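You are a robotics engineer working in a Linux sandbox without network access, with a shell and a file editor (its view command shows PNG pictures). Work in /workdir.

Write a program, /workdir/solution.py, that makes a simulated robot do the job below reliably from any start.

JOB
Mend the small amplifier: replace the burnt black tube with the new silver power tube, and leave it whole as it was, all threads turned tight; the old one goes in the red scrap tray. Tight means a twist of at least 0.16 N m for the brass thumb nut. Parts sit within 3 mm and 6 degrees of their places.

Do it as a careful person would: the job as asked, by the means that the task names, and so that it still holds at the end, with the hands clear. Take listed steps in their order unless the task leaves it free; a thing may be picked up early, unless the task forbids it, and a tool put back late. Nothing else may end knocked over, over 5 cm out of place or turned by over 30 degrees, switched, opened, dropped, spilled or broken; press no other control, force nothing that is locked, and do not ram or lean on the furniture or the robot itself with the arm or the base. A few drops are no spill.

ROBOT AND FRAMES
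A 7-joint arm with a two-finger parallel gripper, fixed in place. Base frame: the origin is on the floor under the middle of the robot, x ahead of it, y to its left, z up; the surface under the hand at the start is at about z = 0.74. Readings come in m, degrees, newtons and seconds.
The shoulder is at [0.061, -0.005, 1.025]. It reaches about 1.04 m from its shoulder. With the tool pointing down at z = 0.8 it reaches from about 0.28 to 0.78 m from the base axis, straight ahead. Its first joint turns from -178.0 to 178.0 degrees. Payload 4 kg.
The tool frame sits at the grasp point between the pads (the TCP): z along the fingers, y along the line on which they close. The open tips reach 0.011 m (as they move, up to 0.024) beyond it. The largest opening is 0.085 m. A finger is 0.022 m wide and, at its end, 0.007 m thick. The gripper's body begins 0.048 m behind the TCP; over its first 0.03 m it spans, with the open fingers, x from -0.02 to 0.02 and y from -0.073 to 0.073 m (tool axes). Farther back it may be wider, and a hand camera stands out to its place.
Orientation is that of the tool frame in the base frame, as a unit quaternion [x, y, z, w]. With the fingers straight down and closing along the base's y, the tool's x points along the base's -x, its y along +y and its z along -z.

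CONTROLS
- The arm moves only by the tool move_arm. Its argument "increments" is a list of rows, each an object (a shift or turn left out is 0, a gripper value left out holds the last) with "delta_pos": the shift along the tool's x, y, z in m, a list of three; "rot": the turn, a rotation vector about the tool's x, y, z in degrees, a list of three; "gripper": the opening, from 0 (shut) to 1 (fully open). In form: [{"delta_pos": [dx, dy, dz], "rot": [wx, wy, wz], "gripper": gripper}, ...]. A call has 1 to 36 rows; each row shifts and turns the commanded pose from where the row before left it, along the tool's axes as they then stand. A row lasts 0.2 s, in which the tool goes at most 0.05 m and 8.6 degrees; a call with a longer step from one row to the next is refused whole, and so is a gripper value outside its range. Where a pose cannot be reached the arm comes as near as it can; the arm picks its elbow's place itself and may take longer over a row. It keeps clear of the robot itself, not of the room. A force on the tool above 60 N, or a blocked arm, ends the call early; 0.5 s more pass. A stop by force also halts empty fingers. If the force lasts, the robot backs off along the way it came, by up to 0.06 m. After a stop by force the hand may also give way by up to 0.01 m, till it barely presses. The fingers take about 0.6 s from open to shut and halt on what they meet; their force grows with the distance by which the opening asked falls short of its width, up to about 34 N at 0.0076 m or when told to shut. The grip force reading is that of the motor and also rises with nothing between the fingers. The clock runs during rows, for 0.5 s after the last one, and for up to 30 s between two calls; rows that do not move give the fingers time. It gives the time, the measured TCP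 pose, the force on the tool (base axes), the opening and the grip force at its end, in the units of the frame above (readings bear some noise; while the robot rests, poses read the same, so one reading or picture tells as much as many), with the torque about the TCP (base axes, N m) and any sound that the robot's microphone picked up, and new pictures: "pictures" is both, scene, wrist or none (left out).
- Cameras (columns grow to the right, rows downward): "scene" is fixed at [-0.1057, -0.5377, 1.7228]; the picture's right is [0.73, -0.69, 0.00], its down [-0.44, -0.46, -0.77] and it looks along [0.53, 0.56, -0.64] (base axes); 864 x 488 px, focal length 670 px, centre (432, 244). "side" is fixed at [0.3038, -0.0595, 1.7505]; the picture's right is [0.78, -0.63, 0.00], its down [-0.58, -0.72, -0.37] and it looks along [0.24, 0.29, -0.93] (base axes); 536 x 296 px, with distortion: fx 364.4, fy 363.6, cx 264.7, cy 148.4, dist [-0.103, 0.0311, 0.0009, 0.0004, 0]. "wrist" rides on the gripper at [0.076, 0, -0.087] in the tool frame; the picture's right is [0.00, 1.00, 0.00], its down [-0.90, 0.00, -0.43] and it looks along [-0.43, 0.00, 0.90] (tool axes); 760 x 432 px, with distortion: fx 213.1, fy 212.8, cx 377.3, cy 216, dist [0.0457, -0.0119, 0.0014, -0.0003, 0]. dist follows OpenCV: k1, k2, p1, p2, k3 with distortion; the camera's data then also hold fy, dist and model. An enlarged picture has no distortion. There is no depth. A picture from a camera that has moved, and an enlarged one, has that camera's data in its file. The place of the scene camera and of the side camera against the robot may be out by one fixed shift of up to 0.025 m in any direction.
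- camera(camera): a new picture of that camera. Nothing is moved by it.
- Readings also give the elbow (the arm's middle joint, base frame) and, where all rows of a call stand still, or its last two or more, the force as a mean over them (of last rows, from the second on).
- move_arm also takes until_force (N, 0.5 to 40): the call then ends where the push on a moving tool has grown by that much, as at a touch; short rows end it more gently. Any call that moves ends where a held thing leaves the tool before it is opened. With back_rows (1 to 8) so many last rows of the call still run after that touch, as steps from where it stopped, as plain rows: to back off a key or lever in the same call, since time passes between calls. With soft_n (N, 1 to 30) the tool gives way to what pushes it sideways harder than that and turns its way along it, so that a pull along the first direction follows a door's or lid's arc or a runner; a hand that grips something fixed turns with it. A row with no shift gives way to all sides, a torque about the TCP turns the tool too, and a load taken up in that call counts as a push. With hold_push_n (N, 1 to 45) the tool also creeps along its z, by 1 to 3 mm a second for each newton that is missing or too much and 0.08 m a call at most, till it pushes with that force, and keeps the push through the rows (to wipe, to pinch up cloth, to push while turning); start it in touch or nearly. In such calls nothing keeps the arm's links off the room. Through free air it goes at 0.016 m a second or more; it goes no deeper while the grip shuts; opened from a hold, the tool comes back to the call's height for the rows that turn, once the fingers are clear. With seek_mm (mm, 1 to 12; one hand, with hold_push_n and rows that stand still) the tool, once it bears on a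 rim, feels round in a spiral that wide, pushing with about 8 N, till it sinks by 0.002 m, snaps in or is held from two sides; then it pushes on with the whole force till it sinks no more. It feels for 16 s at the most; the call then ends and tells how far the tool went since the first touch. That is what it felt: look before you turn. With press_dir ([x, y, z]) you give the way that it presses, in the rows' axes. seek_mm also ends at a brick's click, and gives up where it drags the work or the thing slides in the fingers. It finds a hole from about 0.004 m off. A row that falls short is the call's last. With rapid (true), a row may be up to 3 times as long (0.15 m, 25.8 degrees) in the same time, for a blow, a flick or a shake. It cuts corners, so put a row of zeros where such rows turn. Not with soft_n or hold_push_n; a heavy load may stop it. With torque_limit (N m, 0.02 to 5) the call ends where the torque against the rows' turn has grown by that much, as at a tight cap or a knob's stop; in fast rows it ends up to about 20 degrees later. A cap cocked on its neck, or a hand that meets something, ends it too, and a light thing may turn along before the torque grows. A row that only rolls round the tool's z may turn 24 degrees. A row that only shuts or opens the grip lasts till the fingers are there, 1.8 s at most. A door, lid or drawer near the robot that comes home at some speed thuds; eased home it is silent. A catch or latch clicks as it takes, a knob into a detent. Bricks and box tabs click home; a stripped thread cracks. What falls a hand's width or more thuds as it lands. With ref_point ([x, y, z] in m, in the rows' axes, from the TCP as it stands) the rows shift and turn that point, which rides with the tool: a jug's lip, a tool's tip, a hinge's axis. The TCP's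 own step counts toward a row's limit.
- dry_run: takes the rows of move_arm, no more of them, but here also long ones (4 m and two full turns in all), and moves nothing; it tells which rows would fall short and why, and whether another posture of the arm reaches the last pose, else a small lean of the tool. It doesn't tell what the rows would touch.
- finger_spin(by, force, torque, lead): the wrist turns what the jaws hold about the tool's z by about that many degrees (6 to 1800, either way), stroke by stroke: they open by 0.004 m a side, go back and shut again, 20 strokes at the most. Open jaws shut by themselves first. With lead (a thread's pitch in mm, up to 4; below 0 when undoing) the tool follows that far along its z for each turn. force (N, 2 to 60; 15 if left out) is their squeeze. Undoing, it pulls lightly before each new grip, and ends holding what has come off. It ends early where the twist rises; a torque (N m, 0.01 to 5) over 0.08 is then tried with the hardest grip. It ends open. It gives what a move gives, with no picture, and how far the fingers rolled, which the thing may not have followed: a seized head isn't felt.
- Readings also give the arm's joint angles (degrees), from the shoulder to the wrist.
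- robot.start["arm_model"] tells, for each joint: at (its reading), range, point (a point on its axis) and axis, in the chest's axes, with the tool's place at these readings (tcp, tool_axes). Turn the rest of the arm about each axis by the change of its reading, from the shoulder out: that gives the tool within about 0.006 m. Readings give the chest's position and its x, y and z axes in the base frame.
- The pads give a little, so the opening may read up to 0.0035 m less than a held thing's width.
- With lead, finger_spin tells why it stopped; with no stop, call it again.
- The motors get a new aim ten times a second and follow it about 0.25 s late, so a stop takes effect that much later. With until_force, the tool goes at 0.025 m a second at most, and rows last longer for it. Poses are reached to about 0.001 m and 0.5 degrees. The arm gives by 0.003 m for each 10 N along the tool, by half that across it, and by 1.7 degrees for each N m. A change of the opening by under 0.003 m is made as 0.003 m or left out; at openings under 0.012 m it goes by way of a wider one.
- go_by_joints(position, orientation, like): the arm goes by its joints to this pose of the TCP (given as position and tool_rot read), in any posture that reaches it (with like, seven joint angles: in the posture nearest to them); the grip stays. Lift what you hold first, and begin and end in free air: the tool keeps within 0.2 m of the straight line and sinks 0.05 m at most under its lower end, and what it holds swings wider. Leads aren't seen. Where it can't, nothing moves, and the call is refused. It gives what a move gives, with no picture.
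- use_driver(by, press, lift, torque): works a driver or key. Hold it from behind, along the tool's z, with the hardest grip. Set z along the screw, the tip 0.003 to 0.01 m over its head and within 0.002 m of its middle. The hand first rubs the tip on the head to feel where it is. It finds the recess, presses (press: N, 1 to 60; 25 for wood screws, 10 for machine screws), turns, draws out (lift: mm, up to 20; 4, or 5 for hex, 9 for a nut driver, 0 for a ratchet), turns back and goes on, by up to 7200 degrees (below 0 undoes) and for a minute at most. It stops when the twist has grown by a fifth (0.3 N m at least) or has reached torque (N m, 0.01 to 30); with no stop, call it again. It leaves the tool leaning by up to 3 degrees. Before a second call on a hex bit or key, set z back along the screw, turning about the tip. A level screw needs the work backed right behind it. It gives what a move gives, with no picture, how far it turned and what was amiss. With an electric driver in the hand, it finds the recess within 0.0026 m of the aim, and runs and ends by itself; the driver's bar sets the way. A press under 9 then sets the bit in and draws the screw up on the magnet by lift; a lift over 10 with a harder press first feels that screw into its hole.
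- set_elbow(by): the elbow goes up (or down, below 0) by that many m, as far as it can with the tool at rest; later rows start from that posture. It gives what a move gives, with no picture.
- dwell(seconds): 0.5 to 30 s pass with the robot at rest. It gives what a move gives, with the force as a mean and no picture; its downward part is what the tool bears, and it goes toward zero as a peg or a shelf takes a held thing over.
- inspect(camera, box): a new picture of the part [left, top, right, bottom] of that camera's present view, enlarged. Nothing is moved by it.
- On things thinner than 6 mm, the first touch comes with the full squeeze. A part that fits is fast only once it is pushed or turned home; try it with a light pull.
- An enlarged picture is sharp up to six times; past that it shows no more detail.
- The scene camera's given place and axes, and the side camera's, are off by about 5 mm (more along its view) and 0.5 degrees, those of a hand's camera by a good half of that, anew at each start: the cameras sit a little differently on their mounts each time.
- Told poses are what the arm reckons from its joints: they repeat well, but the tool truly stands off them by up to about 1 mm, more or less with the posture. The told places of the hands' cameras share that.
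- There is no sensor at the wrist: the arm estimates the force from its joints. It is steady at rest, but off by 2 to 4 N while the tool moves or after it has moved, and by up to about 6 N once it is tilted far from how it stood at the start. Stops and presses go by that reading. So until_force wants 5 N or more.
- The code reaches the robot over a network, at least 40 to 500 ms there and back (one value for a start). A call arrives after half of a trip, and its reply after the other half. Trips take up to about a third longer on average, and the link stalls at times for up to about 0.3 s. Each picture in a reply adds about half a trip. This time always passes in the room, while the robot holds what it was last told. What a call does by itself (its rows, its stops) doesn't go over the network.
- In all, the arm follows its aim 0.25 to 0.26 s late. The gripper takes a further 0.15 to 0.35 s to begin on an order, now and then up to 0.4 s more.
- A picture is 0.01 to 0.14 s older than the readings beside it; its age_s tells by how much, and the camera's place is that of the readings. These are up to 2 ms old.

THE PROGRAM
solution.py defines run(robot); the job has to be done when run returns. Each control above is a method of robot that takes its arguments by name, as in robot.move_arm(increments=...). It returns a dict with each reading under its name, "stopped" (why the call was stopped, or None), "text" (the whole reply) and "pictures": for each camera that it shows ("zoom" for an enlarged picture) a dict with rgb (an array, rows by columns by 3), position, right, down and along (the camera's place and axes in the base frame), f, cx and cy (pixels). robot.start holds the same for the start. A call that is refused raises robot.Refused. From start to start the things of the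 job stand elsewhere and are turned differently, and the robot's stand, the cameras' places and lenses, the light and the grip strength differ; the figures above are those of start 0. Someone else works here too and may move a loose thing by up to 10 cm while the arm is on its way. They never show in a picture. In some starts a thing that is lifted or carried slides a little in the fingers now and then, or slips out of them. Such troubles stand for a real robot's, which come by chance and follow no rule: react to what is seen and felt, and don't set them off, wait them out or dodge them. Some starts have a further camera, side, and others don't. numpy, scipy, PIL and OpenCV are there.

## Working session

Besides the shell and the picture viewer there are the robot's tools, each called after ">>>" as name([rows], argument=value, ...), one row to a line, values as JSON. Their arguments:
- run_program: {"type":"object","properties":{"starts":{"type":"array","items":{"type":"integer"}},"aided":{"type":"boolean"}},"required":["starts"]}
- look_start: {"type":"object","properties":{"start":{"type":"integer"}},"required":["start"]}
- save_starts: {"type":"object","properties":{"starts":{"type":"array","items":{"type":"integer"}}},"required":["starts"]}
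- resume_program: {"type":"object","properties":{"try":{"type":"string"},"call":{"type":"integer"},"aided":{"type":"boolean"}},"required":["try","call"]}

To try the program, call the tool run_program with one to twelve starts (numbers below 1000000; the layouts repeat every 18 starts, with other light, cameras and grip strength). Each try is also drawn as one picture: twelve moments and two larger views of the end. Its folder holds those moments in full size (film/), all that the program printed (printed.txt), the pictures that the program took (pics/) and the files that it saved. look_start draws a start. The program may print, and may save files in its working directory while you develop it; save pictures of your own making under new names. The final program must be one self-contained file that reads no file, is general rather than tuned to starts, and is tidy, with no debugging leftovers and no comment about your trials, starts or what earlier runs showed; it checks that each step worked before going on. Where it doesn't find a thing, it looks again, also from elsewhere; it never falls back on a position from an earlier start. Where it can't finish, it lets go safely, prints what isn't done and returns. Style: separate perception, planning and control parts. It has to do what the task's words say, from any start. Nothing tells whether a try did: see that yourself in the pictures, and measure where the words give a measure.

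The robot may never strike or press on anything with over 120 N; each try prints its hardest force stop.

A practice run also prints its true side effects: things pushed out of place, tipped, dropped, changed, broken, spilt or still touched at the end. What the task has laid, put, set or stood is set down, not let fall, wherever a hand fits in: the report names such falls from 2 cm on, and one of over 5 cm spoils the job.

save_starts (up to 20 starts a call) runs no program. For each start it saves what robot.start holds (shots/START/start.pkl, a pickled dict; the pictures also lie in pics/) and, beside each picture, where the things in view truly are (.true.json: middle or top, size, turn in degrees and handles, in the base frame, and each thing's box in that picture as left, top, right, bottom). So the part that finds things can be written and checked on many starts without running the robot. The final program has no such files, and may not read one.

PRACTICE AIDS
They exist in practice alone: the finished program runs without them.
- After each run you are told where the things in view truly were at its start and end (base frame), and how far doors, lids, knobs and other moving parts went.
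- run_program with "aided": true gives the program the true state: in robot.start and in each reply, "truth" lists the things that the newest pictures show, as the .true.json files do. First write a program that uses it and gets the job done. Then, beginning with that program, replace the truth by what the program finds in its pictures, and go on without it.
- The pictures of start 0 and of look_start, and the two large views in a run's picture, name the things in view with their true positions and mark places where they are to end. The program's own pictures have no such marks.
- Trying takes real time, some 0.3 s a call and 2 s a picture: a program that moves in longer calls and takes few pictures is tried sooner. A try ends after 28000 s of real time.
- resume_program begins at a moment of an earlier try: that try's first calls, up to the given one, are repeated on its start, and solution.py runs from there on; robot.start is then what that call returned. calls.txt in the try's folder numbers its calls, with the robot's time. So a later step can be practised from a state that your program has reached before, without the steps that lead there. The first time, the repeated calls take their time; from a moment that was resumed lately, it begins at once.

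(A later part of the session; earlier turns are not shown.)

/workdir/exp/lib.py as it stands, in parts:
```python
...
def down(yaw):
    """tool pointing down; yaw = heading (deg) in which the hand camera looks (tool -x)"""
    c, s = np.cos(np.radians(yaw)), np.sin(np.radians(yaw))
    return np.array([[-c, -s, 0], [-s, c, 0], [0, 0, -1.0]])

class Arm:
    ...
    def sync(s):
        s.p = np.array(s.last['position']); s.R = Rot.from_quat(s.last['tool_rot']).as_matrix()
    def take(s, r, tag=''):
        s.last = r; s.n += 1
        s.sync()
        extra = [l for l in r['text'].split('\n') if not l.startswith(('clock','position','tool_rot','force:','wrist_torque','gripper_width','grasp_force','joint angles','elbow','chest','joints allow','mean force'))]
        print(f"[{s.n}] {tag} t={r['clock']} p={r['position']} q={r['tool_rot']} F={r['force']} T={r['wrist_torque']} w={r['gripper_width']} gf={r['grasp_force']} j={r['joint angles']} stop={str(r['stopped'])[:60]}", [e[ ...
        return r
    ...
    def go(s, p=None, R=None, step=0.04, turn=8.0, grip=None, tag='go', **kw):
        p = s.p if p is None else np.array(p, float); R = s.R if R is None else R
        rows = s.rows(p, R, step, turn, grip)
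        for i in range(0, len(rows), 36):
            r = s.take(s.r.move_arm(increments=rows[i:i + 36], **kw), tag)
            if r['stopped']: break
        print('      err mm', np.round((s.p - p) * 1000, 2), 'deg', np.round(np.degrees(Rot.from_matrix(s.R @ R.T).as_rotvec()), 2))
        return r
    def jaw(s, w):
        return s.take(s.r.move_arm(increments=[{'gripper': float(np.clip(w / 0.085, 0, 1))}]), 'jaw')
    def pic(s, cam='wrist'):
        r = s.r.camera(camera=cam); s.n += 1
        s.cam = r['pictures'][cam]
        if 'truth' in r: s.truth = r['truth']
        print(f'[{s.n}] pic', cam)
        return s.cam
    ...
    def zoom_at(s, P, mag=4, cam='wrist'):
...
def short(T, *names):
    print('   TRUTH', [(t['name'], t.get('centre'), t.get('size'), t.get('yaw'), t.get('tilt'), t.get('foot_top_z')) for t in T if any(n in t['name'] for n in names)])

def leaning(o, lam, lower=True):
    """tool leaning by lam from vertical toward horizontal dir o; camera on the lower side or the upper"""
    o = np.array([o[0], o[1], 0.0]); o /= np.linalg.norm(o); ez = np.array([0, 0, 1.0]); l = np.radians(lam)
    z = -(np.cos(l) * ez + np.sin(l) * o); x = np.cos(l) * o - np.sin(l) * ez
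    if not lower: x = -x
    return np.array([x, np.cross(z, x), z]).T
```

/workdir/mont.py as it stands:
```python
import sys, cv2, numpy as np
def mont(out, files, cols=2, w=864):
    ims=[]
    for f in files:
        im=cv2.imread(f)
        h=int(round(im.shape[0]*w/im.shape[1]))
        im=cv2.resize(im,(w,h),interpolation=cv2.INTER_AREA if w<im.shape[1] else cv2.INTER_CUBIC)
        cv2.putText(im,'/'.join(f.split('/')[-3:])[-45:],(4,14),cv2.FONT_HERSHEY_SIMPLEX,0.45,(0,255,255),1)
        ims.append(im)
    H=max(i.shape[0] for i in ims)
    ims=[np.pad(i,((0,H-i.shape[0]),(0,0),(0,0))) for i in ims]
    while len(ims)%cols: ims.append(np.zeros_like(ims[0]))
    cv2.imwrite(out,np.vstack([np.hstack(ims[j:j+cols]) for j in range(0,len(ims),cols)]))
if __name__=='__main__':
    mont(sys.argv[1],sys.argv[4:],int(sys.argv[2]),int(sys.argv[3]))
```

>>> resume_program(try="004_start0", call=69, aided=true)

```text
start 0: the program ran to its end; ended at 304 s after 59 calls; force stops 0; side effects: none; picture: runs/005_start0/film.png
truly, at the start (base frame, m): tube cage middle [0.583, 0.225, 0.843], turned -90.0 degrees; silver power tube middle [0.455, -0.023, 0.763], turned 160.0 degrees; brass thumb nut middle [0.583, 0.283, 0.895], turned -90.0 degrees; brass thumb nut middle [0.583, 0.167, 0.895], turned -90.0 degrees; scrap top [0.443, 0.16, 0.751], turned 135.0 degrees; red scrap tray middle [0.443, 0.16, 0.762], turned 135.0 degrees; amplifier chassis middle [0.605, 0.225, 0.823], turned -90.0 degrees; blue job board middle [0.573, 0.215, 0.75], turned -90.0 degrees
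truly, at the end (base frame, m): tube keeper bar middle [0.497, 0.414, 0.751], turned -89.0 degrees; tube cage middle [0.628, 0.415, 0.793], turned -163.0 degrees; silver power tube middle [0.583, 0.251, 0.84], turned -90.0 degrees; silver power tube middle [0.457, -0.018, 0.763], turned 75.0 degrees; brass thumb nut middle [0.433, 0.355, 0.753], turned -108.0 degrees; brass thumb nut middle [0.432, 0.416, 0.753], turned -103.0 degrees; burnt black tube middle [0.447, 0.163, 0.766], turned 51.0 degrees; scrap top [0.443, 0.16, 0.751], turned 135.0 degrees; amplifier chassis middle [0.606, 0.225, 0.823], turned -90.0 degrees; red scrap tray middle [0.443, 0.16, 0.762], turned 135.0 degrees; blue job board middle [0.573, 0.215, 0.75], turned -90.0 degrees; amplifier leaflet middle [0.853, 0.215, 0.873], turned -90.0 degrees; fretboard oil bottle middle [0.558, 0.525, 0.78], turned -90.0 degrees; fret wax bottle middle [0.483, 0.525, 0.766], turned -90.0 degrees; string cleaner bottle middle [0.628, 0.525, 0.782], turned -90.0 degrees; guitar polish bottle middle [0.703, 0.525, 0.79], turned -90.0 degrees
m scene
[42] go t=286.8 p=[0.4331, 0.1686, 0.9306] q=[0.892, -0.37, 0.24, 0.095] F=[0.9, -1.3, -0.2] T=[0.32, 0.21, 0.02] w=0.0292 gf=33.8 j=[97.9, 48.8, 87.5, 113.9, -29.8, 49.7, -47.0] stop=None []
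      err mm [-0.   -1.3  -0.26] deg [ 0.38 -0.28  0.07]
[43] pic wrist
   TRUTH [('burnt black tube', [0.444, 0.159, 0.915], [0.032, 0.032, 0.083], -45.0, 85, [0.896, 0.935])]
[44] go t=288.6 p=[0.4325, 0.1706, 0.8003] q=[0.893, -0.371, 0.237, 0.098] F=[0.7, -0.4, 0.8] T=[0.28, 0.25, 0.14] w=0.0292 gf=33.9 j=[89.2, 58.2, 68.6, 120.0, -45.2, 33.2, -43.8] stop=None []
      err mm [-0.6   0.7  -0.56] deg [ 0.24  0.17 -0.11]
[45] go t=291.4 p=[0.4339, 0.1698, 0.7848] q=[0.892, -0.37, 0.238, 0.099] F=[0.7, -0.3, 1.3] T=[0.11, 0.07, 0.16] w=0.0292 gf=33.8 j=[87.9, 59.4, 66.0, 120.2, -47.1, 30.9, -43.5] stop=stopped in row 11: the force on the tool changed by as much  []
      err mm [ 0.8  -0.1  13.94] deg [ 0.06  0.1  -0.06]
[46] pic wrist
[47] pic scene
[48] zoom scene
   TRUTH [('burnt black tube', [0.444, 0.16, 0.77], [0.032, 0.032, 0.083], -42.0, 85, [0.75, 0.789])]
[49] jaw t=293.3 p=[0.4338, 0.1698, 0.7848] q=[0.892, -0.37, 0.238, 0.099] F=[0.7, -0.3, 1.0] T=[0.14, 0.13, 0.14] w=0.0396 gf=0.0 j=[88.0, 59.5, 66.0, 120.2, -47.0, 30.9, -43.5] stop=None []
[50] go t=294.8 p=[0.433, 0.1703, 0.9349] q=[0.893, -0.368, 0.24, 0.099] F=[0.6, 0.3, 0.8] T=[0.02, 0.22, -0.14] w=0.0396 gf=0.0 j=[98.2, 48.8, 87.8, 113.1, -28.9, 50.7, -47.5] stop=None []
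      err mm [-0.8  0.5  0.1] deg [-0.13 -0.15  0.27]
[51] pic wrist
   TRUTH [('burnt black tube', [0.447, 0.163, 0.766], [0.032, 0.032, 0.083], 51.0, 92, [0.745, 0.787]), ('red scrap tray', [0.443, 0.16, 0.762], [0.11, 0.075, 0.03], 135.0, 0, [0.747, 0.777])]
[52] go t=297.0 p=[0.6038, 0.1989, 0.949] q=[1.0, 0.0, -0.002, 0.003] F=[-0.6, -1.5, 1.1] T=[0.29, -0.11, 0.1] w=0.04 gf=0.0 j=[42.7, 47.2, 50.1, 65.2, -34.4, 82.0, 2.0] stop=None []
      err mm [ 0.8 -0.1 -1. ] deg [-0.34  0.23 -0.  ]
[53] pic wrist
[54] zoom wrist
[55] go t=300.5 p=[0.6022, 0.2, 0.9507] q=[0.707, 0.708, 0.001, -0.001] F=[0.2, -3.0, 1.3] T=[0.57, 0.01, -0.14] w=0.0396 gf=0.1 j=[34.5, 42.4, 30.0, 65.5, -20.5, 77.0, 83.5] stop=None []
      err mm [-0.8  1.   0.7] deg [0.16 0.   0.08]
[56] go t=303.6 p=[0.5074, 0.1993, 0.9304] q=[1.0, -0.001, 0.0, -0.001] F=[2.3, -2.2, 2.2] T=[0.46, 0.36, -0.01] w=0.0396 gf=0.0 j=[55.7, 37.9, 53.8, 89.2, -32.1, 69.4, 3.7] stop=None []
      err mm [0.4 0.3 0.4] deg [ 0.11  0.   -0.11]
[57] pic wrist
[58] zoom wrist
```

```bash
cd /workdir; cat runs/005_start0/printed.txt | sed 's/q=\[[^]]*\]//; s/stop=None//' | grep -v "err mm" | cut -c1-260 | head -48; python3 mont.py tmp/m.jpg 3 600 $(ls runs/005_start0/pics/*.png | grep -v side | tail -n 21 | grep -v _scene)
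```

```text
dict_keys(['stopped', 'text', 'clock', 'position', 'tool_rot', 'force', 'wrist_torque', 'gripper_width', 'grasp_force', 'joint angles', 'elbow', 'chest position', 'chest axes', '4.98 times; it has an f, cx and cy of its own', 'truth', 'pictures', 'arm_model'])
[1] elbow t=236.3 p=[0.5847, 0.2271, 0.9611]  F=[0.3, -1.6, -0.5] T=[0.53, -0.01, 0.09] w=0.0706 gf=0.1 j=[32.5, 40.2, 18.8, 65.1, -12.5, 76.9, 74.9]  ['out of reach, approached as far as the arm can: row 1']
[2] go t=237.7 p=[0.5833, 0.2245, 0.9299]  F=[-0.1, -0.2, 2.3] T=[0.21, -0.02, -0.05] w=0.0504 gf=0.1 j=[32.6, 41.0, 18.3, 69.5, -12.2, 71.4, 75.7]  []
[3] go t=238.7 p=[0.5835, 0.2251, 0.8995]  F=[1.3, 0.3, 2.3] T=[0.15, 0.25, -0.01] w=0.0504 gf=0.1 j=[32.0, 42.5, 17.3, 72.5, -13.1, 66.8, 76.0]  []
[4] jaw t=240.4 p=[0.5833, 0.225, 0.8997]  F=[1.4, 0.2, 2.1] T=[0.17, 0.33, -0.02] w=0.0331 gf=33.6 j=[32.0, 42.4, 17.3, 72.5, -13.1, 66.7, 76.0]  []
[5] go t=242.7 p=[0.5831, 0.2253, 0.9302]  F=[-0.3, -1.6, -0.4] T=[0.37, -0.01, -0.07] w=0.0331 gf=33.6 j=[32.3, 40.6, 17.5, 70.1, -12.0, 70.7, 74.9]  []
[6] go t=243.5 p=[0.5825, 0.2249, 0.9592]  F=[-0.4, -1.2, 0.1] T=[0.31, 0.01, 0.01] w=0.0331 gf=34.6 j=[32.0, 39.7, 17.5, 66.1, -11.3, 76.0, 74.3]  []
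[7] pic wrist
   TRUTH [('tube keeper bar', [0.583, 0.224, 0.939], [0.136, 0.034, 0.008], -90.0, 1, [0.934, 0.944])]
[8] go t=245.6 p=[0.4928, 0.4095, 0.9615]  F=[-0.5, -0.9, 0.2] T=[0.31, -0.12, -0.1] w=0.0331 gf=34.0 j=[50.8, 43.3, 16.8, 58.8, -11.8, 79.4, 54.2]  []
[9] go t=247.3 p=[0.4953, 0.4136, 0.7961]  F=[-1.0, -0.1, 16.5] T=[0.26, -0.83, 0.04] w=0.0331 gf=33.8 j=[51.6, 52.2, 15.2, 73.4, -13.7, 54.0, 55.9]  []
[10] go t=248.6 p=[0.4956, 0.4133, 0.7948]  F=[0.4, -1.2, 0.4] T=[0.35, -0.02, -0.12] w=0.0331 gf=33.3 j=[51.8, 52.0, 15.1, 74.0, -13.5, 53.0, 55.6] stop=stopped in row 3: the force on the tool changed by as much a []
[11] jaw t=249.8 p=[0.4955, 0.4134, 0.7948]  F=[0.1, -1.3, 0.5] T=[0.37, -0.01, -0.09] w=0.0504 gf=0.0 j=[51.8, 52.0, 15.1, 74.0, -13.5, 53.1, 55.6]  []
[12] go t=251.4 p=[0.4936, 0.4099, 0.9615]  F=[0.7, -1.6, -0.1] T=[0.45, 0.08, -0.01] w=0.0504 gf=0.0 j=[52.1, 41.4, 17.3, 62.6, -10.7, 74.8, 53.6]  []
[13] go t=253.3 p=[0.5825, 0.2256, 0.9594]  F=[0.2, -2.0, 1.2] T=[0.41, 0.03, -0.04] w=0.0504 gf=0.0 j=[31.6, 39.6, 16.9, 66.3, -11.2, 75.8, 74.3]  []
[14] pic wrist
[15] zoom wrist
   TRUTH [('tube keeper bar', [0.497, 0.414, 0.751], [0.136, 0.034, 0.008], -89.0, 0, [0.747, 0.755]), ('burnt black tube', [0.583, 0.199, 0.84], [0.032, 0.032, 0.083], -90.0, 0, [0.799, 0.882])]
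[16] go t=256.7 p=[0.5832, 0.2252, 1.0001]  F=[0.1, -0.7, 1.1] T=[0.24, 0.04, -0.1] w=0.0504 gf=0.1 j=[21.2, 38.0, -4.5, 60.8, 3.2, 81.2, 155.0]  []
[17] go t=259.8 p=[0.583, 0.2255, 1.0001]  F=[0.3, -2.1, 0.7] T=[0.42, 0.03, 0.09] w=0.0504 gf=0.1 j=[31.0, 38.5, 16.6, 60.5, -10.4, 82.7, 73.1]  []
[18] go t=261.8 p=[0.5828, 0.2238, 1.0004]  F=[-0.3, -2.3, 0.0] T=[0.33, 0.05, -0.05] w=0.0504 gf=0.0 j=[48.5, 45.6, 59.1, 62.6, -38.2, 89.7, 1.1]  []
[19] go t=263.9 p=[0.5837, 0.2257, 1.0003]  F=[0.2, -0.2, 0.9] T=[0.15, 0.09, -0.09] w=0.0504 gf=0.1 j=[53.3, 53.3, 78.8, 62.5, -52.5, 97.5, -81.6]  []
[20] go t=265.9 p=[0.5822, 0.1867, 0.9459]  F=[0.2, -3.6, -1.8] T=[0.87, 0.02, -0.09] w=0.0454 gf=0.0 j=[20.8, 52.4, 51.3, 88.6, -83.2, 102.1, -41.8]  []
[21] pic wrist
[22] pic scene
[23] zoom scene
[24] go t=270.8 p=[0.5837, 0.1848, 0.8563]  F=[0.9, -2.3, 0.6] T=[0.41, 0.08, 0.09] w=0.0454 gf=0.0 j=[17.2, 59.5, 43.9, 90.7, -85.3, 95.4, -33.6]  []
[25] pic wrist
[26] pic scene
[27] zoom scene
[28] jaw t=272.9 p=[0.5832, 0.1847, 0.8564]  F=[-0.1, -2.5, 1.0] T=[0.41, 0.21, 0.16] w=0.0292 gf=33.6 j=[17.2, 59.5, 43.9, 90.8, -85.3, 95.4, -33.5]  []
[29] go t=273.9 p=[0.5833, 0.1847, 0.8564]  F=[1.5, -4.6, -6.0] T=[0.38, 0.15, 0.04] w=0.0292 gf=33.8 j=[17.2, 59.5, 43.8, 90.5, -85.1, 95.5, -33.5]  []
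[30] go t=275.3 p=[0.5831, 0.1879, 0.8664]  F=[1.0, -1.5, 2.1] T=[0.6, 0.03, 0.11] w=0.0292 gf=34.3 j=[17.3, 58.6, 43.7, 90.6, -84.9, 95.9, -33.7]  ['heard: pop']
[31] go t=276.5 p=[0.5825, 0.1848, 0.8631]  F=[0.3, -1.8, -0.9] T=[0.68, 0.11, -0.14] w=0.0292 gf=33.5 j=[17.5, 58.4, 44.1, 91.1, -84.7, 95.2, -33.6]  []
[32] go t=277.7 p=[0.5836, 0.1863, 0.8683]  F=[1.4, -3.3, -2.3] T=[0.83, 0.1, 0.02] w=0.0292 gf=35.0 j=[17.4, 58.1, 43.9, 90.5, -84.5, 95.6, -34.6]  []
[33] go t=278.8 p=[0.5827, 0.1859, 0.872]  F=[1.0, -3.2, -2.9] T=[0.93, 0.12, -0.09] w=0.0292 gf=33.8 j=[17.4, 57.7, 44.0, 90.6, -84.2, 95.7, -34.8]  []
[34] go t=279.8 p=[0.5826, 0.1857, 0.8738]  F=[1.3, -3.5, -3.3] T=[1.05, 0.08, -0.06] w=0.0292 gf=33.4 j=[17.4, 57.5, 44.0, 90.7, -84.1, 95.7, -34.9]  []
[35] go t=280.8 p=[0.5835, 0.1866, 0.8775]  F=[0.4, -2.6, -3.4] T=[1.03, 0.01, -0.15] w=0.0292 gf=33.8 j=[18.0, 57.4, 44.9, 90.5, -84.3, 96.3, -34.9]  []
[36] go t=281.9 p=[0.5827, 0.1854, 0.8802]  F=[1.2, -2.2, -2.6] T=[0.95, 0.17, -0.15] w=0.0292 gf=33.6 j=[17.7, 57.1, 44.9, 90.8, -84.3, 96.5, -35.2]  []
[37] go t=282.9 p=[0.5828, 0.1863, 0.9463]  F=[0.6, -1.9, -3.2] T=[0.76, 0.02, -0.04] w=0.0292 gf=33.8 j=[19.2, 50.6, 47.4, 88.5, -80.8, 98.8, -42.3]  []
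[38] pic wrist
[39] zoom wrist
   TRUTH [('burnt black tube', [0.583, 0.2, 0.93], [0.032, 0.032, 0.083], -90.0, 0, [0.888, 0.972]), ('amplifier chassis', [0.606, 0.225, 0.823], [0.23, 0.165, 0.153], -90.0, 0, [0.747, 0.9])]
[40] pic scene
[41] zoom scene
[42] go t=286.8 p=[0.4331, 0.1686, 0.9306]  F=[0.9, -1.3, -0.2] T=[0.32, 0.21, 0.02] w=0.0292 gf=33.8 j=[97.9, 48.8, 87.5, 113.9, -29.8, 49.7, -47.0]  []
[43] pic wrist
   TRUTH [('burnt black tube', [0.444, 0.159, 0.915], [0.032, 0.032, 0.083], -45.0, 85, [0.896, 0.935])]
```

View /workdir/tmp/m.jpg

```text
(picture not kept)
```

```bash
cd /workdir; cat > exp/vis.py <<'EOF'
import json, cv2, numpy as np
def load(path):
    c = json.load(open(path[:-4] + '.json'))
    for k in ('position','right','down','along','dist'):
        if k in c: c[k] = np.array(c[k], float)
    c['rgb'] = cv2.imread(path)[:, :, ::-1].copy()
    return c
def proj(c, P):
    d = np.asarray(P, float) - c['position']
    z = d @ c['along']; x = d @ c['right'] / z; y = d @ c['down'] / z
    if c.get('dist') is not None:
        k1,k2,p1,p2,k3 = c['dist']; r2 = x*x+y*y; g = 1+r2*(k1+r2*(k2+r2*k3))
        x, y = x*g+2*p1*x*y+p2*(r2+2*x*x), y*g+p1*(r2+2*y*y)+2*p2*x*y
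    return np.stack([c['cx']+c['f']*x, c['cy']+c.get('fy',c['f'])*y], -1)
def top(c, cx, cy, z, w, h, res, grid=0.01):
    """x up, y left"""
    xs = cx + h/2 - np.arange(int(h/res))*res; ys = cy + w/2 - np.arange(int(w/res))*res
    P = np.stack(np.broadcast_arrays(xs[:,None], ys[None,:], z), -1)
    uv = proj(c, P).astype(np.float32)
    im = cv2.remap(c['rgb'], uv[...,0], uv[...,1], cv2.INTER_CUBIC)[:, :, ::-1].copy()
    if grid:
        for x in np.arange(np.ceil(xs[-1]/grid), xs[0]/grid)*grid:
            r = int(round((xs[0]-x)/res)); im[r:r+1, ::4] = (0,255,0); cv2.putText(im, f'{x*1000:.0f}', (0, r), 0, 0.35, (0,255,255))
        for y in np.arange(np.ceil(ys[-1]/grid), ys[0]/grid)*grid:
            q = int(round((ys[0]-y)/res)); im[::4, q:q+1] = (0,255,0); cv2.putText(im, f'{y*1000:.0f}', (q, 10), 0, 0.35, (0,255,255))
    return im
EOF
python3 - <<'EOF'
import sys; sys.path.insert(0,'exp')
from vis import *
d='runs/005_start0/pics/'
a=top(load(d+'152_wrist.png'),0.47,0.0,0.762,0.16,0.12,0.0002)
b=top(load('runs/003_start0/pics/008_zoom.png'),0.46,-0.02,0.762,0.12,0.12,0.0002)
c=top(load('runs/004_start0/pics/095_zoom.png'),0.583,0.225,0.883,0.16,0.06,0.0002)
e=top(load(d+'159_zoom.png'),0.583,0.199,0.811,0.06,0.06,0.0002)
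f=top(load('runs/003_start0/pics/016_zoom.png'),0.583,0.283,0.901,0.06,0.06,0.0002)
cv2.imwrite('tmp/m.jpg',np.vstack([np.hstack([a,b]),np.hstack([c,e,f])]))
EOF
python3 mont.py tmp/m2.jpg 2 864 runs/005_start0/pics/{124,128}_zoom.png
```

```text
(no output)
```

View /workdir/tmp/m.jpg

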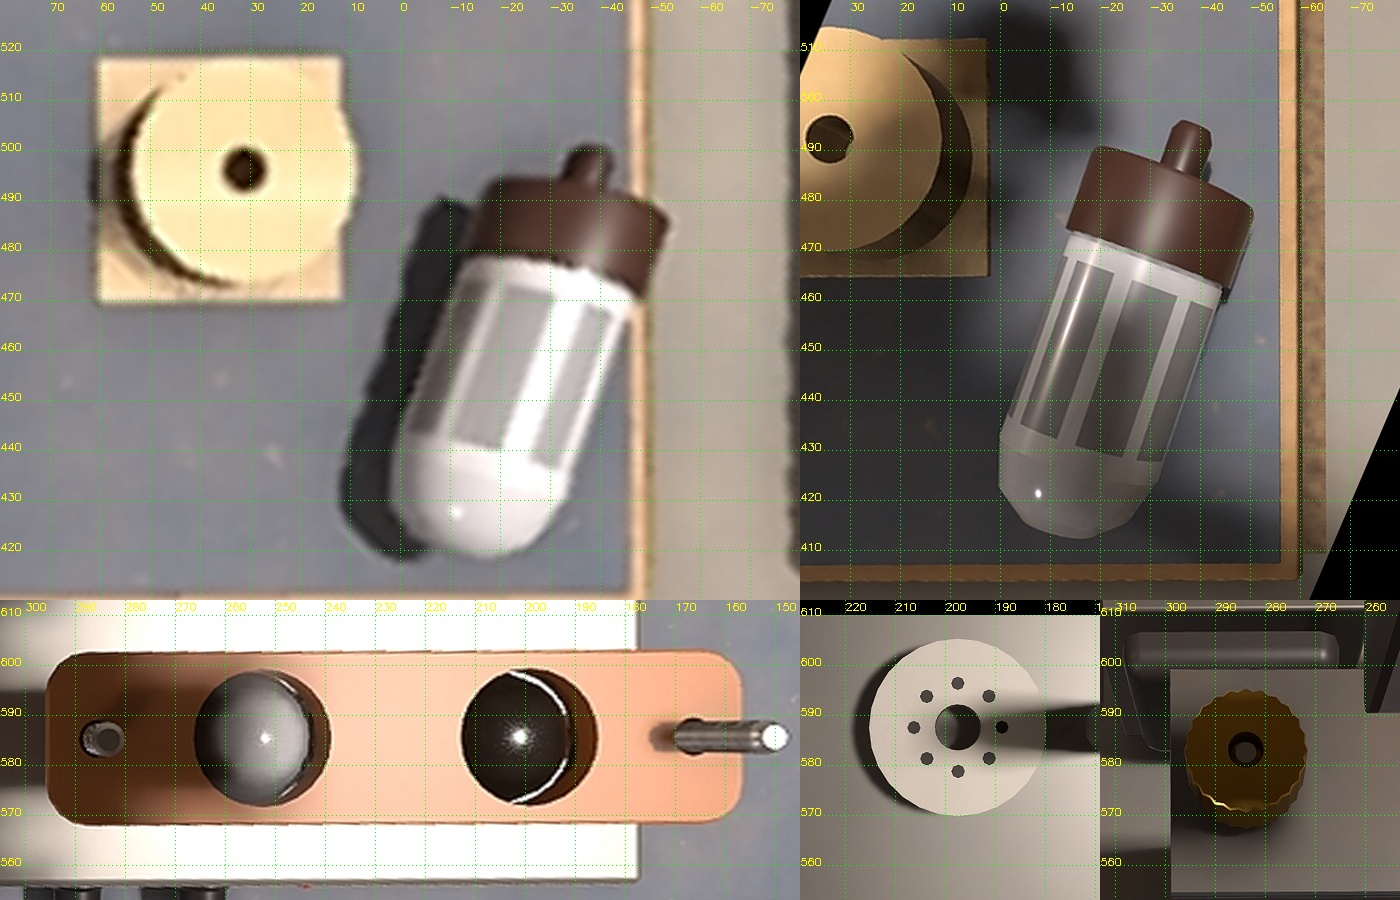

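View /workdir/tmp/m2.jpg

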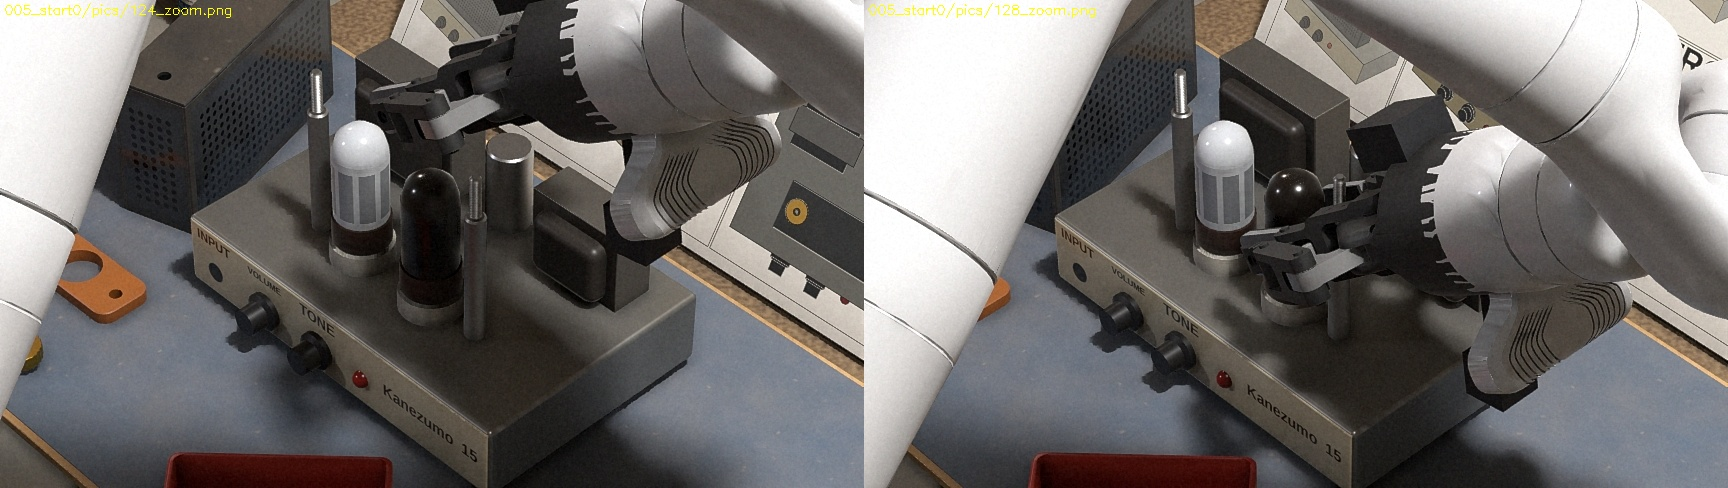

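```bash
cd /workdir; python3 - <<'EOF'
import sys; sys.path.insert(0,'exp')
from vis import *
d='runs/005_start0/pics/'
rows=[]
for z in (0.845,0.86):
    ims=[top(load(p),0.635,0.225,z,0.25,0.13,0.0004,0.02) for p in (d+'154_wrist.png','runs/003_start0/pics/013_zoom.png',d+'114_wrist.png')]
    rows.append(np.hstack(ims))
rows.append(np.hstack([top(load(p),0.605,0.225,0.797,0.25,0.2,0.0004,0.02) for p in (d+'154_wrist.png',d+'158_wrist.png',d+'114_wrist.png')]))
cv2.imwrite('tmp/m.jpg',np.vstack(rows))
EOF
```

```text
(no output)
```

View /workdir/tmp/m.jpg

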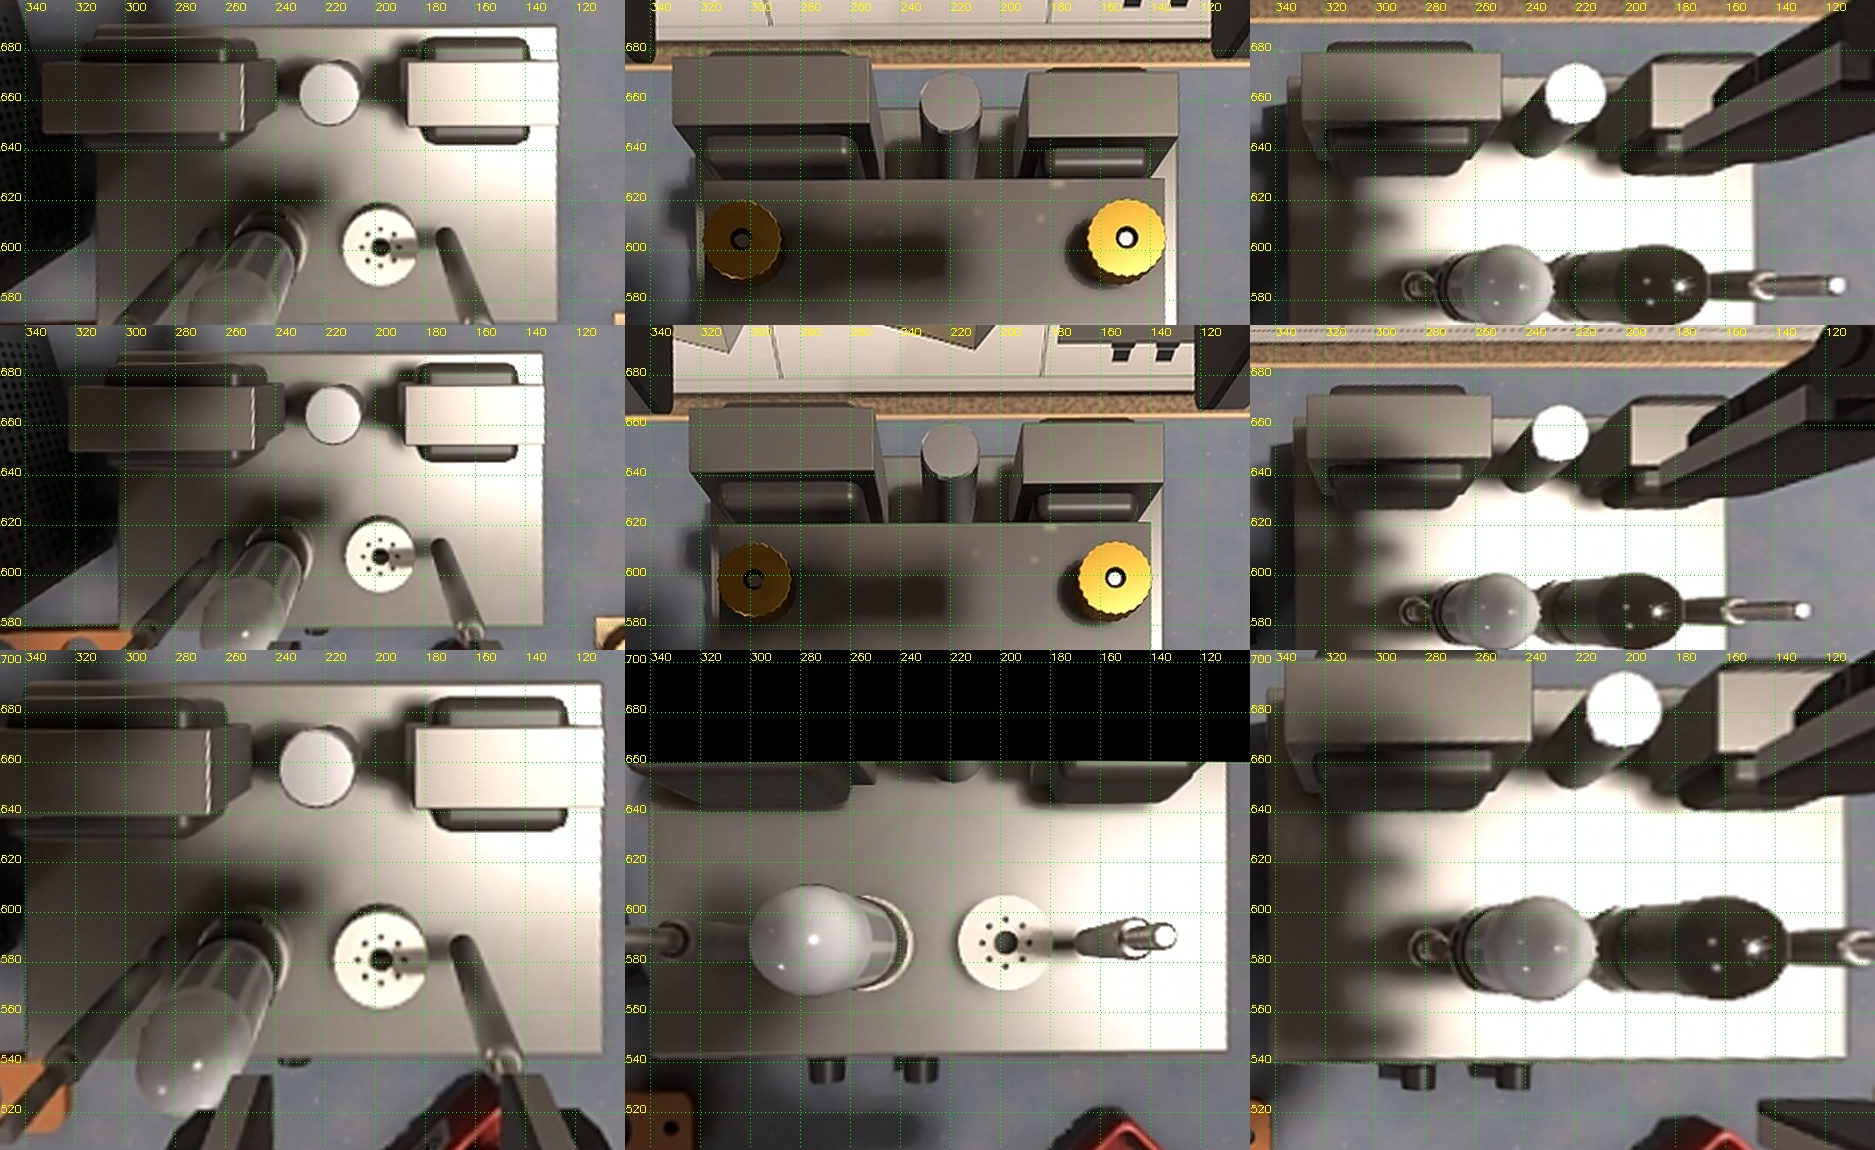

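```bash
cd /workdir; cat > exp/e4.py <<'EOF'
def run(robot):
    a = Arm(robot)
    a.last = robot.dwell(seconds=0.5); a.sync()
    C = np.array([0.583, 0.225, 0.843]); yaw = 0
    R = down(yaw - 90)
    a.go([C[0], C[1], 0.93], R, grip=0.05)
    a.go([C[0], C[1], 0.8995], R, step=0.02)
    a.jaw(0); KG = (a.p.copy(), a.R.copy())
    a.go([C[0], C[1], 0.96], R, step=0.01)
    PK = np.array([0.66, 0.035, 0.96]); RK = down(-180)
    a.go(PK, RK)
    a.go([PK[0], PK[1], 0.785]); a.go([PK[0], PK[1], 0.76], step=0.002, until_force=5); KP = (a.p.copy(), a.R.copy())
    a.jaw(0.05); a.go(PK)
    B = np.array([0.583, 0.199, 0.847]); o = np.array([0, -1.0, 0])
    R2 = leaning(o, 55)
    G = B - 0.016 * R2[:, 2]
    a.go(G + [0, 0, 0.09], R2, grip=0.045)
    a.go(G, R2, step=0.02)
    a.jaw(0)
    a.go(G + [0, 0, 0.02], R2, step=0.003)
    a.go(G + [0, 0, 0.09], R2)
    tray = np.array([0.443, 0.16, 0.751]); d = np.array([np.cos(np.radians(135)), np.sin(np.radians(135)), 0])
    R3 = leaning(d, 30, False)
    G = tray + d * 0.006 + [0, 0, 0.016] - 0.016 * R3[:, 2]
    a.go(G + [0, 0, 0.15], R3)
    a.go(G + [0, 0, 0.01], R3)
    a.go(G - [0, 0, 0.01], R3, step=0.002, until_force=5)
    a.jaw(0.04)
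    a.go(a.p + [0, 0, 0.15])
    # new tube: move it, then take it leaning
    T = np.array([0.457, -0.018, 0.763]); d = np.array([np.cos(np.radians(163.5)), np.sin(np.radians(163.5)), 0])
    Rv = leaning(d, 0, False)
    a.go(T + [0, 0, 0.12], Rv, grip=0.046); a.pic(); a.zoom_at(T, 3)
    a.go(T + [0, 0, 0.013], Rv, step=0.02); a.jaw(0); z0 = a.p[2]
    a.go(T + [0, 0, 0.08], Rv); a.zoom_at(a.p, 2.5); short(a.truth, 'silver')
    d = np.array([-1.0, 0, 0]); T = np.array([0.60, -0.025, 0.763]); Rv = leaning(d, 0, False)
    a.go(T + [0, 0, 0.08], Rv); a.go([T[0], T[1], z0 + 0.006], Rv); a.go([T[0], T[1], z0 - 0.006], Rv, step=0.002, until_force=5)
    a.jaw(0.046)
    R3 = leaning(d, 35, False)
    a.go(T + [0, 0, 0.07], Rv)
    Gt = T + d * 0.0065 - [0, 0, 0.0005] - 0.016 * R3[:, 2]
    a.go(Gt + [0, 0, 0.05], R3); a.zoom_at(T, 2.5); short(a.truth, 'silver')
    a.go(Gt, R3, step=0.01); a.zoom_at(T, 2); a.jaw(0); a.zoom_at(T, 2); short(a.truth, 'silver')
    a.go(Gt + [0, 0, 0.17], R3); a.zoom_at(a.p, 2)
    G = B - 0.016 * R2[:, 2]
    a.go(G + [0, 0, 0.09], R2); a.zoom_at(a.p - [0, 0, 0.02], 2); short(a.truth, 'silver')
    a.go(G + [0, 0, 0.02], R2, step=0.02); a.zoom_at(B - [0, 0, 0.03], 6, 'scene'); short(a.truth, 'silver')
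    a.go(G - [0, 0, 0.01], R2, step=0.001, until_force=6); a.zoom_at(B - [0, 0, 0.03], 6, 'scene'); short(a.truth, 'silver')
    a.go(G - [0, 0, 0.012], R2, step=0.001, until_force=22); a.zoom_at(B - [0, 0, 0.03], 6, 'scene'); short(a.truth, 'silver', 'chassis')
    a.go(a.p + [0, 0, 0.001], R2)
    a.jaw(0.045); a.go(G + [0, 0, 0.09], R2)
    a.go([C[0], C[1], 0.97], down(-180)); a.zoom_at(C + [0, 0, 0.04], 2); short(a.truth, 'silver')
    # keeper
    a.go(PK, RK, grip=0.05); a.go(KP[0] + [0, 0, 0.001], KP[1], step=0.03); a.jaw(0); a.go(PK, RK)
    a.go(KG[0] + [0, 0, 0.04], KG[1]); a.zoom_at(a.p - [0, 0, 0.02], 1.6); short(a.truth, 'keeper')
    a.go(KG[0] - [0, 0, 0.006], KG[1], step=0.002, until_force=6); short(a.truth, 'keeper')
    a.jaw(0.05); a.go([C[0], C[1], 0.96]); a.zoom_at(C + [0, 0, 0.04], 2); short(a.truth, 'keeper', 'cage')
    # cage
    RC = Rot.from_quat([0.988, 0.153, 0.001, -0.001]).as_matrix(); PC = np.array([0.6226, 0.4143, 0.8395])
    a.go([0.59, 0.39, 0.92], RC, grip=0.07); a.go(PC + [0, 0, 0.05], RC); a.go(PC, RC, step=0.02); a.jaw(0)
    a.go(PC + [0, 0, 0.02], RC); a.go([0.56, 0.42, 0.92], RC); a.go([0.52, 0.40, 1.01], RC)
    R = down(-90)
    a.go([0.5833, 0.2249, 1.005], R); a.pic(); short(a.truth, 'cage')
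    a.go([0.5833, 0.2249, 0.88], R, step=0.003, until_force=6); a.pic(); short(a.truth, 'cage')
    a.jaw(0.07); a.go([C[0], C[1], 0.96]); a.pic(); short(a.truth, 'cage', 'nut')
    # nuts
    for i, (P, n) in enumerate([([0.4327, 0.355], [0.583, 0.283]), ([0.4324, 0.4159], [0.583, 0.167])]):
        a.go([P[0], P[1], 0.96], R, grip=0.04); a.go([P[0], P[1], 0.82], R); a.zoom_at([P[0], P[1], 0.759], 4)
        a.go([P[0], P[1], 0.7735], R, step=0.02); a.jaw(0); a.go([P[0], P[1], 0.94], R)
        az = np.degrees(np.arctan2(n[1], n[0] - 0.06))
        a.go([n[0], n[1], 0.935], down(az - 180 + 110)); a.zoom_at(a.p - [0, 0, 0.02], 4); short(a.truth, 'nut')
        a.go([n[0], n[1], 0.912], step=0.001, until_force=5); a.zoom_at(a.p - [0, 0, 0.02], 4); short(a.truth, 'nut')
        z = a.p[2]
        for k in range(12):
            rows = [{'gripper': 0.0}] + [{'rot': [0, 0, 22.5], 'delta_pos': [0, 0, 0.001 / 16]}] * 10
            r = a.take(robot.move_arm(increments=rows, torque_limit=0.15), 'turn')
            if r['stopped']: print(r['stopped']); break
            a.jaw(0.033)
            a.go([n[0], n[1], z - 0.001 * (k + 1) * 225 / 360], down(az - 180), turn=23.9); a.go([n[0], n[1], z - 0.001 * (k + 1) * 225 / 360], down(az - 180 + 110), turn=23.9)
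            if k == 7 and i == 1: break
        a.zoom_at(a.p - [0, 0, 0.02], 4); short(a.truth, 'nut')
        r = a.take(robot.finger_spin(by=720, force=30, torque=0.25, lead=1.0), 'spin'); print(r['text'])
        a.zoom_at(a.p - [0, 0, 0.02], 4); print([t for t in a.truth if 'nut' in t['name']])
        a.jaw(0.04); a.go(a.p + [0, 0, 0.05]); a.go(None, down(az - 180), turn=20)
EOF
cat exp/lib.py exp/e4.py > solution.py
```

```text
(no output)
```

>>> resume_program(try="004_start0", call=69, aided=true)

```text
start 0: the program ran to its end; ended at 492 s after 130 calls; force stops 0; side effects: none; picture: runs/006_start0/film.png
truly, at the start (base frame, m): tube cage middle [0.583, 0.225, 0.843], turned -90.0 degrees; silver power tube middle [0.455, -0.023, 0.763], turned 160.0 degrees; brass thumb nut middle [0.583, 0.283, 0.895], turned -90.0 degrees; brass thumb nut middle [0.583, 0.167, 0.895], turned -90.0 degrees; scrap top [0.443, 0.16, 0.751], turned 135.0 degrees; red scrap tray middle [0.443, 0.16, 0.762], turned 135.0 degrees; amplifier chassis middle [0.605, 0.225, 0.823], turned -90.0 degrees; blue job board middle [0.573, 0.215, 0.75], turned -90.0 degrees
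truly, at the end (base frame, m): tube keeper bar middle [0.593, 0.223, 0.882], turned -100.0 degrees; tube cage middle [0.586, 0.224, 0.856], turned -100.0 degrees; silver power tube middle [0.583, 0.25, 0.84], turned -90.0 degrees; silver power tube middle [0.577, 0.203, 0.842], turned -39.0 degrees; brass thumb nut middle [0.434, 0.233, 0.759], turned 48.0 degrees; brass thumb nut middle [0.584, 0.167, 0.908], turned -160.0 degrees; burnt black tube middle [0.443, 0.161, 0.767], turned 82.0 degrees; scrap top [0.443, 0.159, 0.751], turned 135.0 degrees; amplifier chassis middle [0.606, 0.224, 0.823], turned -90.0 degrees; blue job board middle [0.573, 0.214, 0.75], turned -90.0 degrees; red scrap tray middle [0.443, 0.159, 0.762], turned 135.0 degrees; amplifier leaflet middle [0.853, 0.215, 0.873], turned -90.0 degrees; fretboard oil bottle middle [0.558, 0.525, 0.78], turned -90.0 degrees; string cleaner bottle middle [0.628, 0.525, 0.782], turned -90.0 degrees; guitar polish bottle middle [0.703, 0.525, 0.79], turned -90.0 degrees; fret wax bottle middle [0.483, 0.525, 0.766], turned -90.0 degrees
 -0.15] deg [-0.04  0.23  0.24]
[122] go t=437.0 p=[0.5825, 0.1672, 0.9268] q=[0.444, 0.896, 0.001, 0.004] F=[-0.1, -1.2, 0.7] T=[0.36, 0.05, -0.07] w=0.0328 gf=0.0 j=[-12.1, 54.8, -68.2, 73.6, 50.3, 82.4, 75.5] stop=None []
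      err mm [-0.5   0.2  -0.05] deg [-0.1  -0.46 -0.43]
[123] turn t=438.5 p=[0.5825, 0.167, 0.9271] q=[0.457, 0.889, 0.0, 0.002] F=[0.4, -0.4, 0.9] T=[0.27, 0.0, -0.06] w=0.023 gf=34.2 j=[-12.0, 54.6, -67.7, 73.4, 49.8, 82.4, 74.1] stop=stopped in row 2: the torque grew by the amount asked; the c []
stopped in row 2: the torque grew by the amount asked; the commanded pose is now the measured one
[124] zoom wrist
   TRUTH [('brass thumb nut', [0.434, 0.233, 0.759], [0.024, 0.024, 0.012], 48.0, 90, [0.744, 0.773]), ('brass thumb nut', [0.583, 0.167, 0.908], [0.024, 0.024, 0.012], -159.0, 3, [0.901, 0.915])]
[125] spin t=487.8 p=[0.5824, 0.1676, 0.929] q=[0.889, -0.458, 0.004, -0.002] F=[1.3, -1.4, 1.2] T=[0.3, 0.12, -0.04] w=0.0353 gf=0.0 j=[22.3, 37.4, 8.2, 75.3, -5.3, 67.2, -68.2] stop=None ['fingers rolled: 720.0', 'strokes: 5']
clock: 487.8
position: [0.5824, 0.1676, 0.929]
tool_rot: [0.889, -0.458, 0.004, -0.002]
force: [1.3, -1.4, 1.2]
mean force: [1.06, -1.49, 1.8]
wrist_torque: [0.3, 0.12, -0.04]
gripper_width: 0.0353
grasp_force: 0.0
joint angles: [22.3, 37.4, 8.2, 75.3, -5.3, 67.2, -68.2]
elbow: [0.2991, 0.092, 1.3588]
chest position: [-0.0, -0.0, 1.0248]
chest axes: [[1.0, 0.0, 0.0], [0.0, 1.0, 0.0], [0.0, 0.0, 1.0]]
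fingers rolled: 720.0
strokes: 5
[126] zoom wrist
[{'name': 'brass thumb nut', 'centre': [0.434, 0.233, 0.759], 'size': [0.024, 0.024, 0.012], 'yaw': 48.0, 'tilt': 90, 'foot_top_z': [0.744, 0.773]}, {'name': 'brass thumb nut', 'centre': [0.584, 0.167, 0.908], 'size': [0.024, 0.024, 0.012], 'yaw': -160.0, 'tilt': 4, 'foot_top_z': [0.901, 0.915]}]
[127] jaw t=489.2 p=[0.5824, 0.1675, 0.9289] q=[0.889, -0.458, 0.004, -0.002] F=[1.3, -1.4, 1.2] T=[0.3, 0.11, -0.04] w=0.0403 gf=0.0 j=[22.3, 37.4, 8.2, 75.3, -5.3, 67.2, -68.2] stop=None []
[128] go t=490.3 p=[0.5825, 0.1673, 0.9792] q=[0.889, -0.458, 0.004, -0.003] F=[0.9, -0.7, -0.7] T=[0.32, 0.05, -0.17] w=0.0403 gf=0.1 j=[22.3, 35.0, 8.6, 70.0, -4.9, 74.8, -68.6] stop=None []
      err mm [ 0.1 -0.2  0.3] deg [ 0.1  -0.05  0.  ]
[129] go t=491.8 p=[0.5826, 0.1673, 0.9798] q=[0.988, 0.156, 0.001, 0.0] F=[0.9, -1.5, 0.3] T=[0.41, 0.1, -0.02] w=0.0403 gf=0.1 j=[-5.6, 43.8, -49.4, 67.8, 32.2, 81.6, -21.8] stop=None []
      err mm [0.1 0.  0.6] deg [ 0.02 -0.11  0.24]
```

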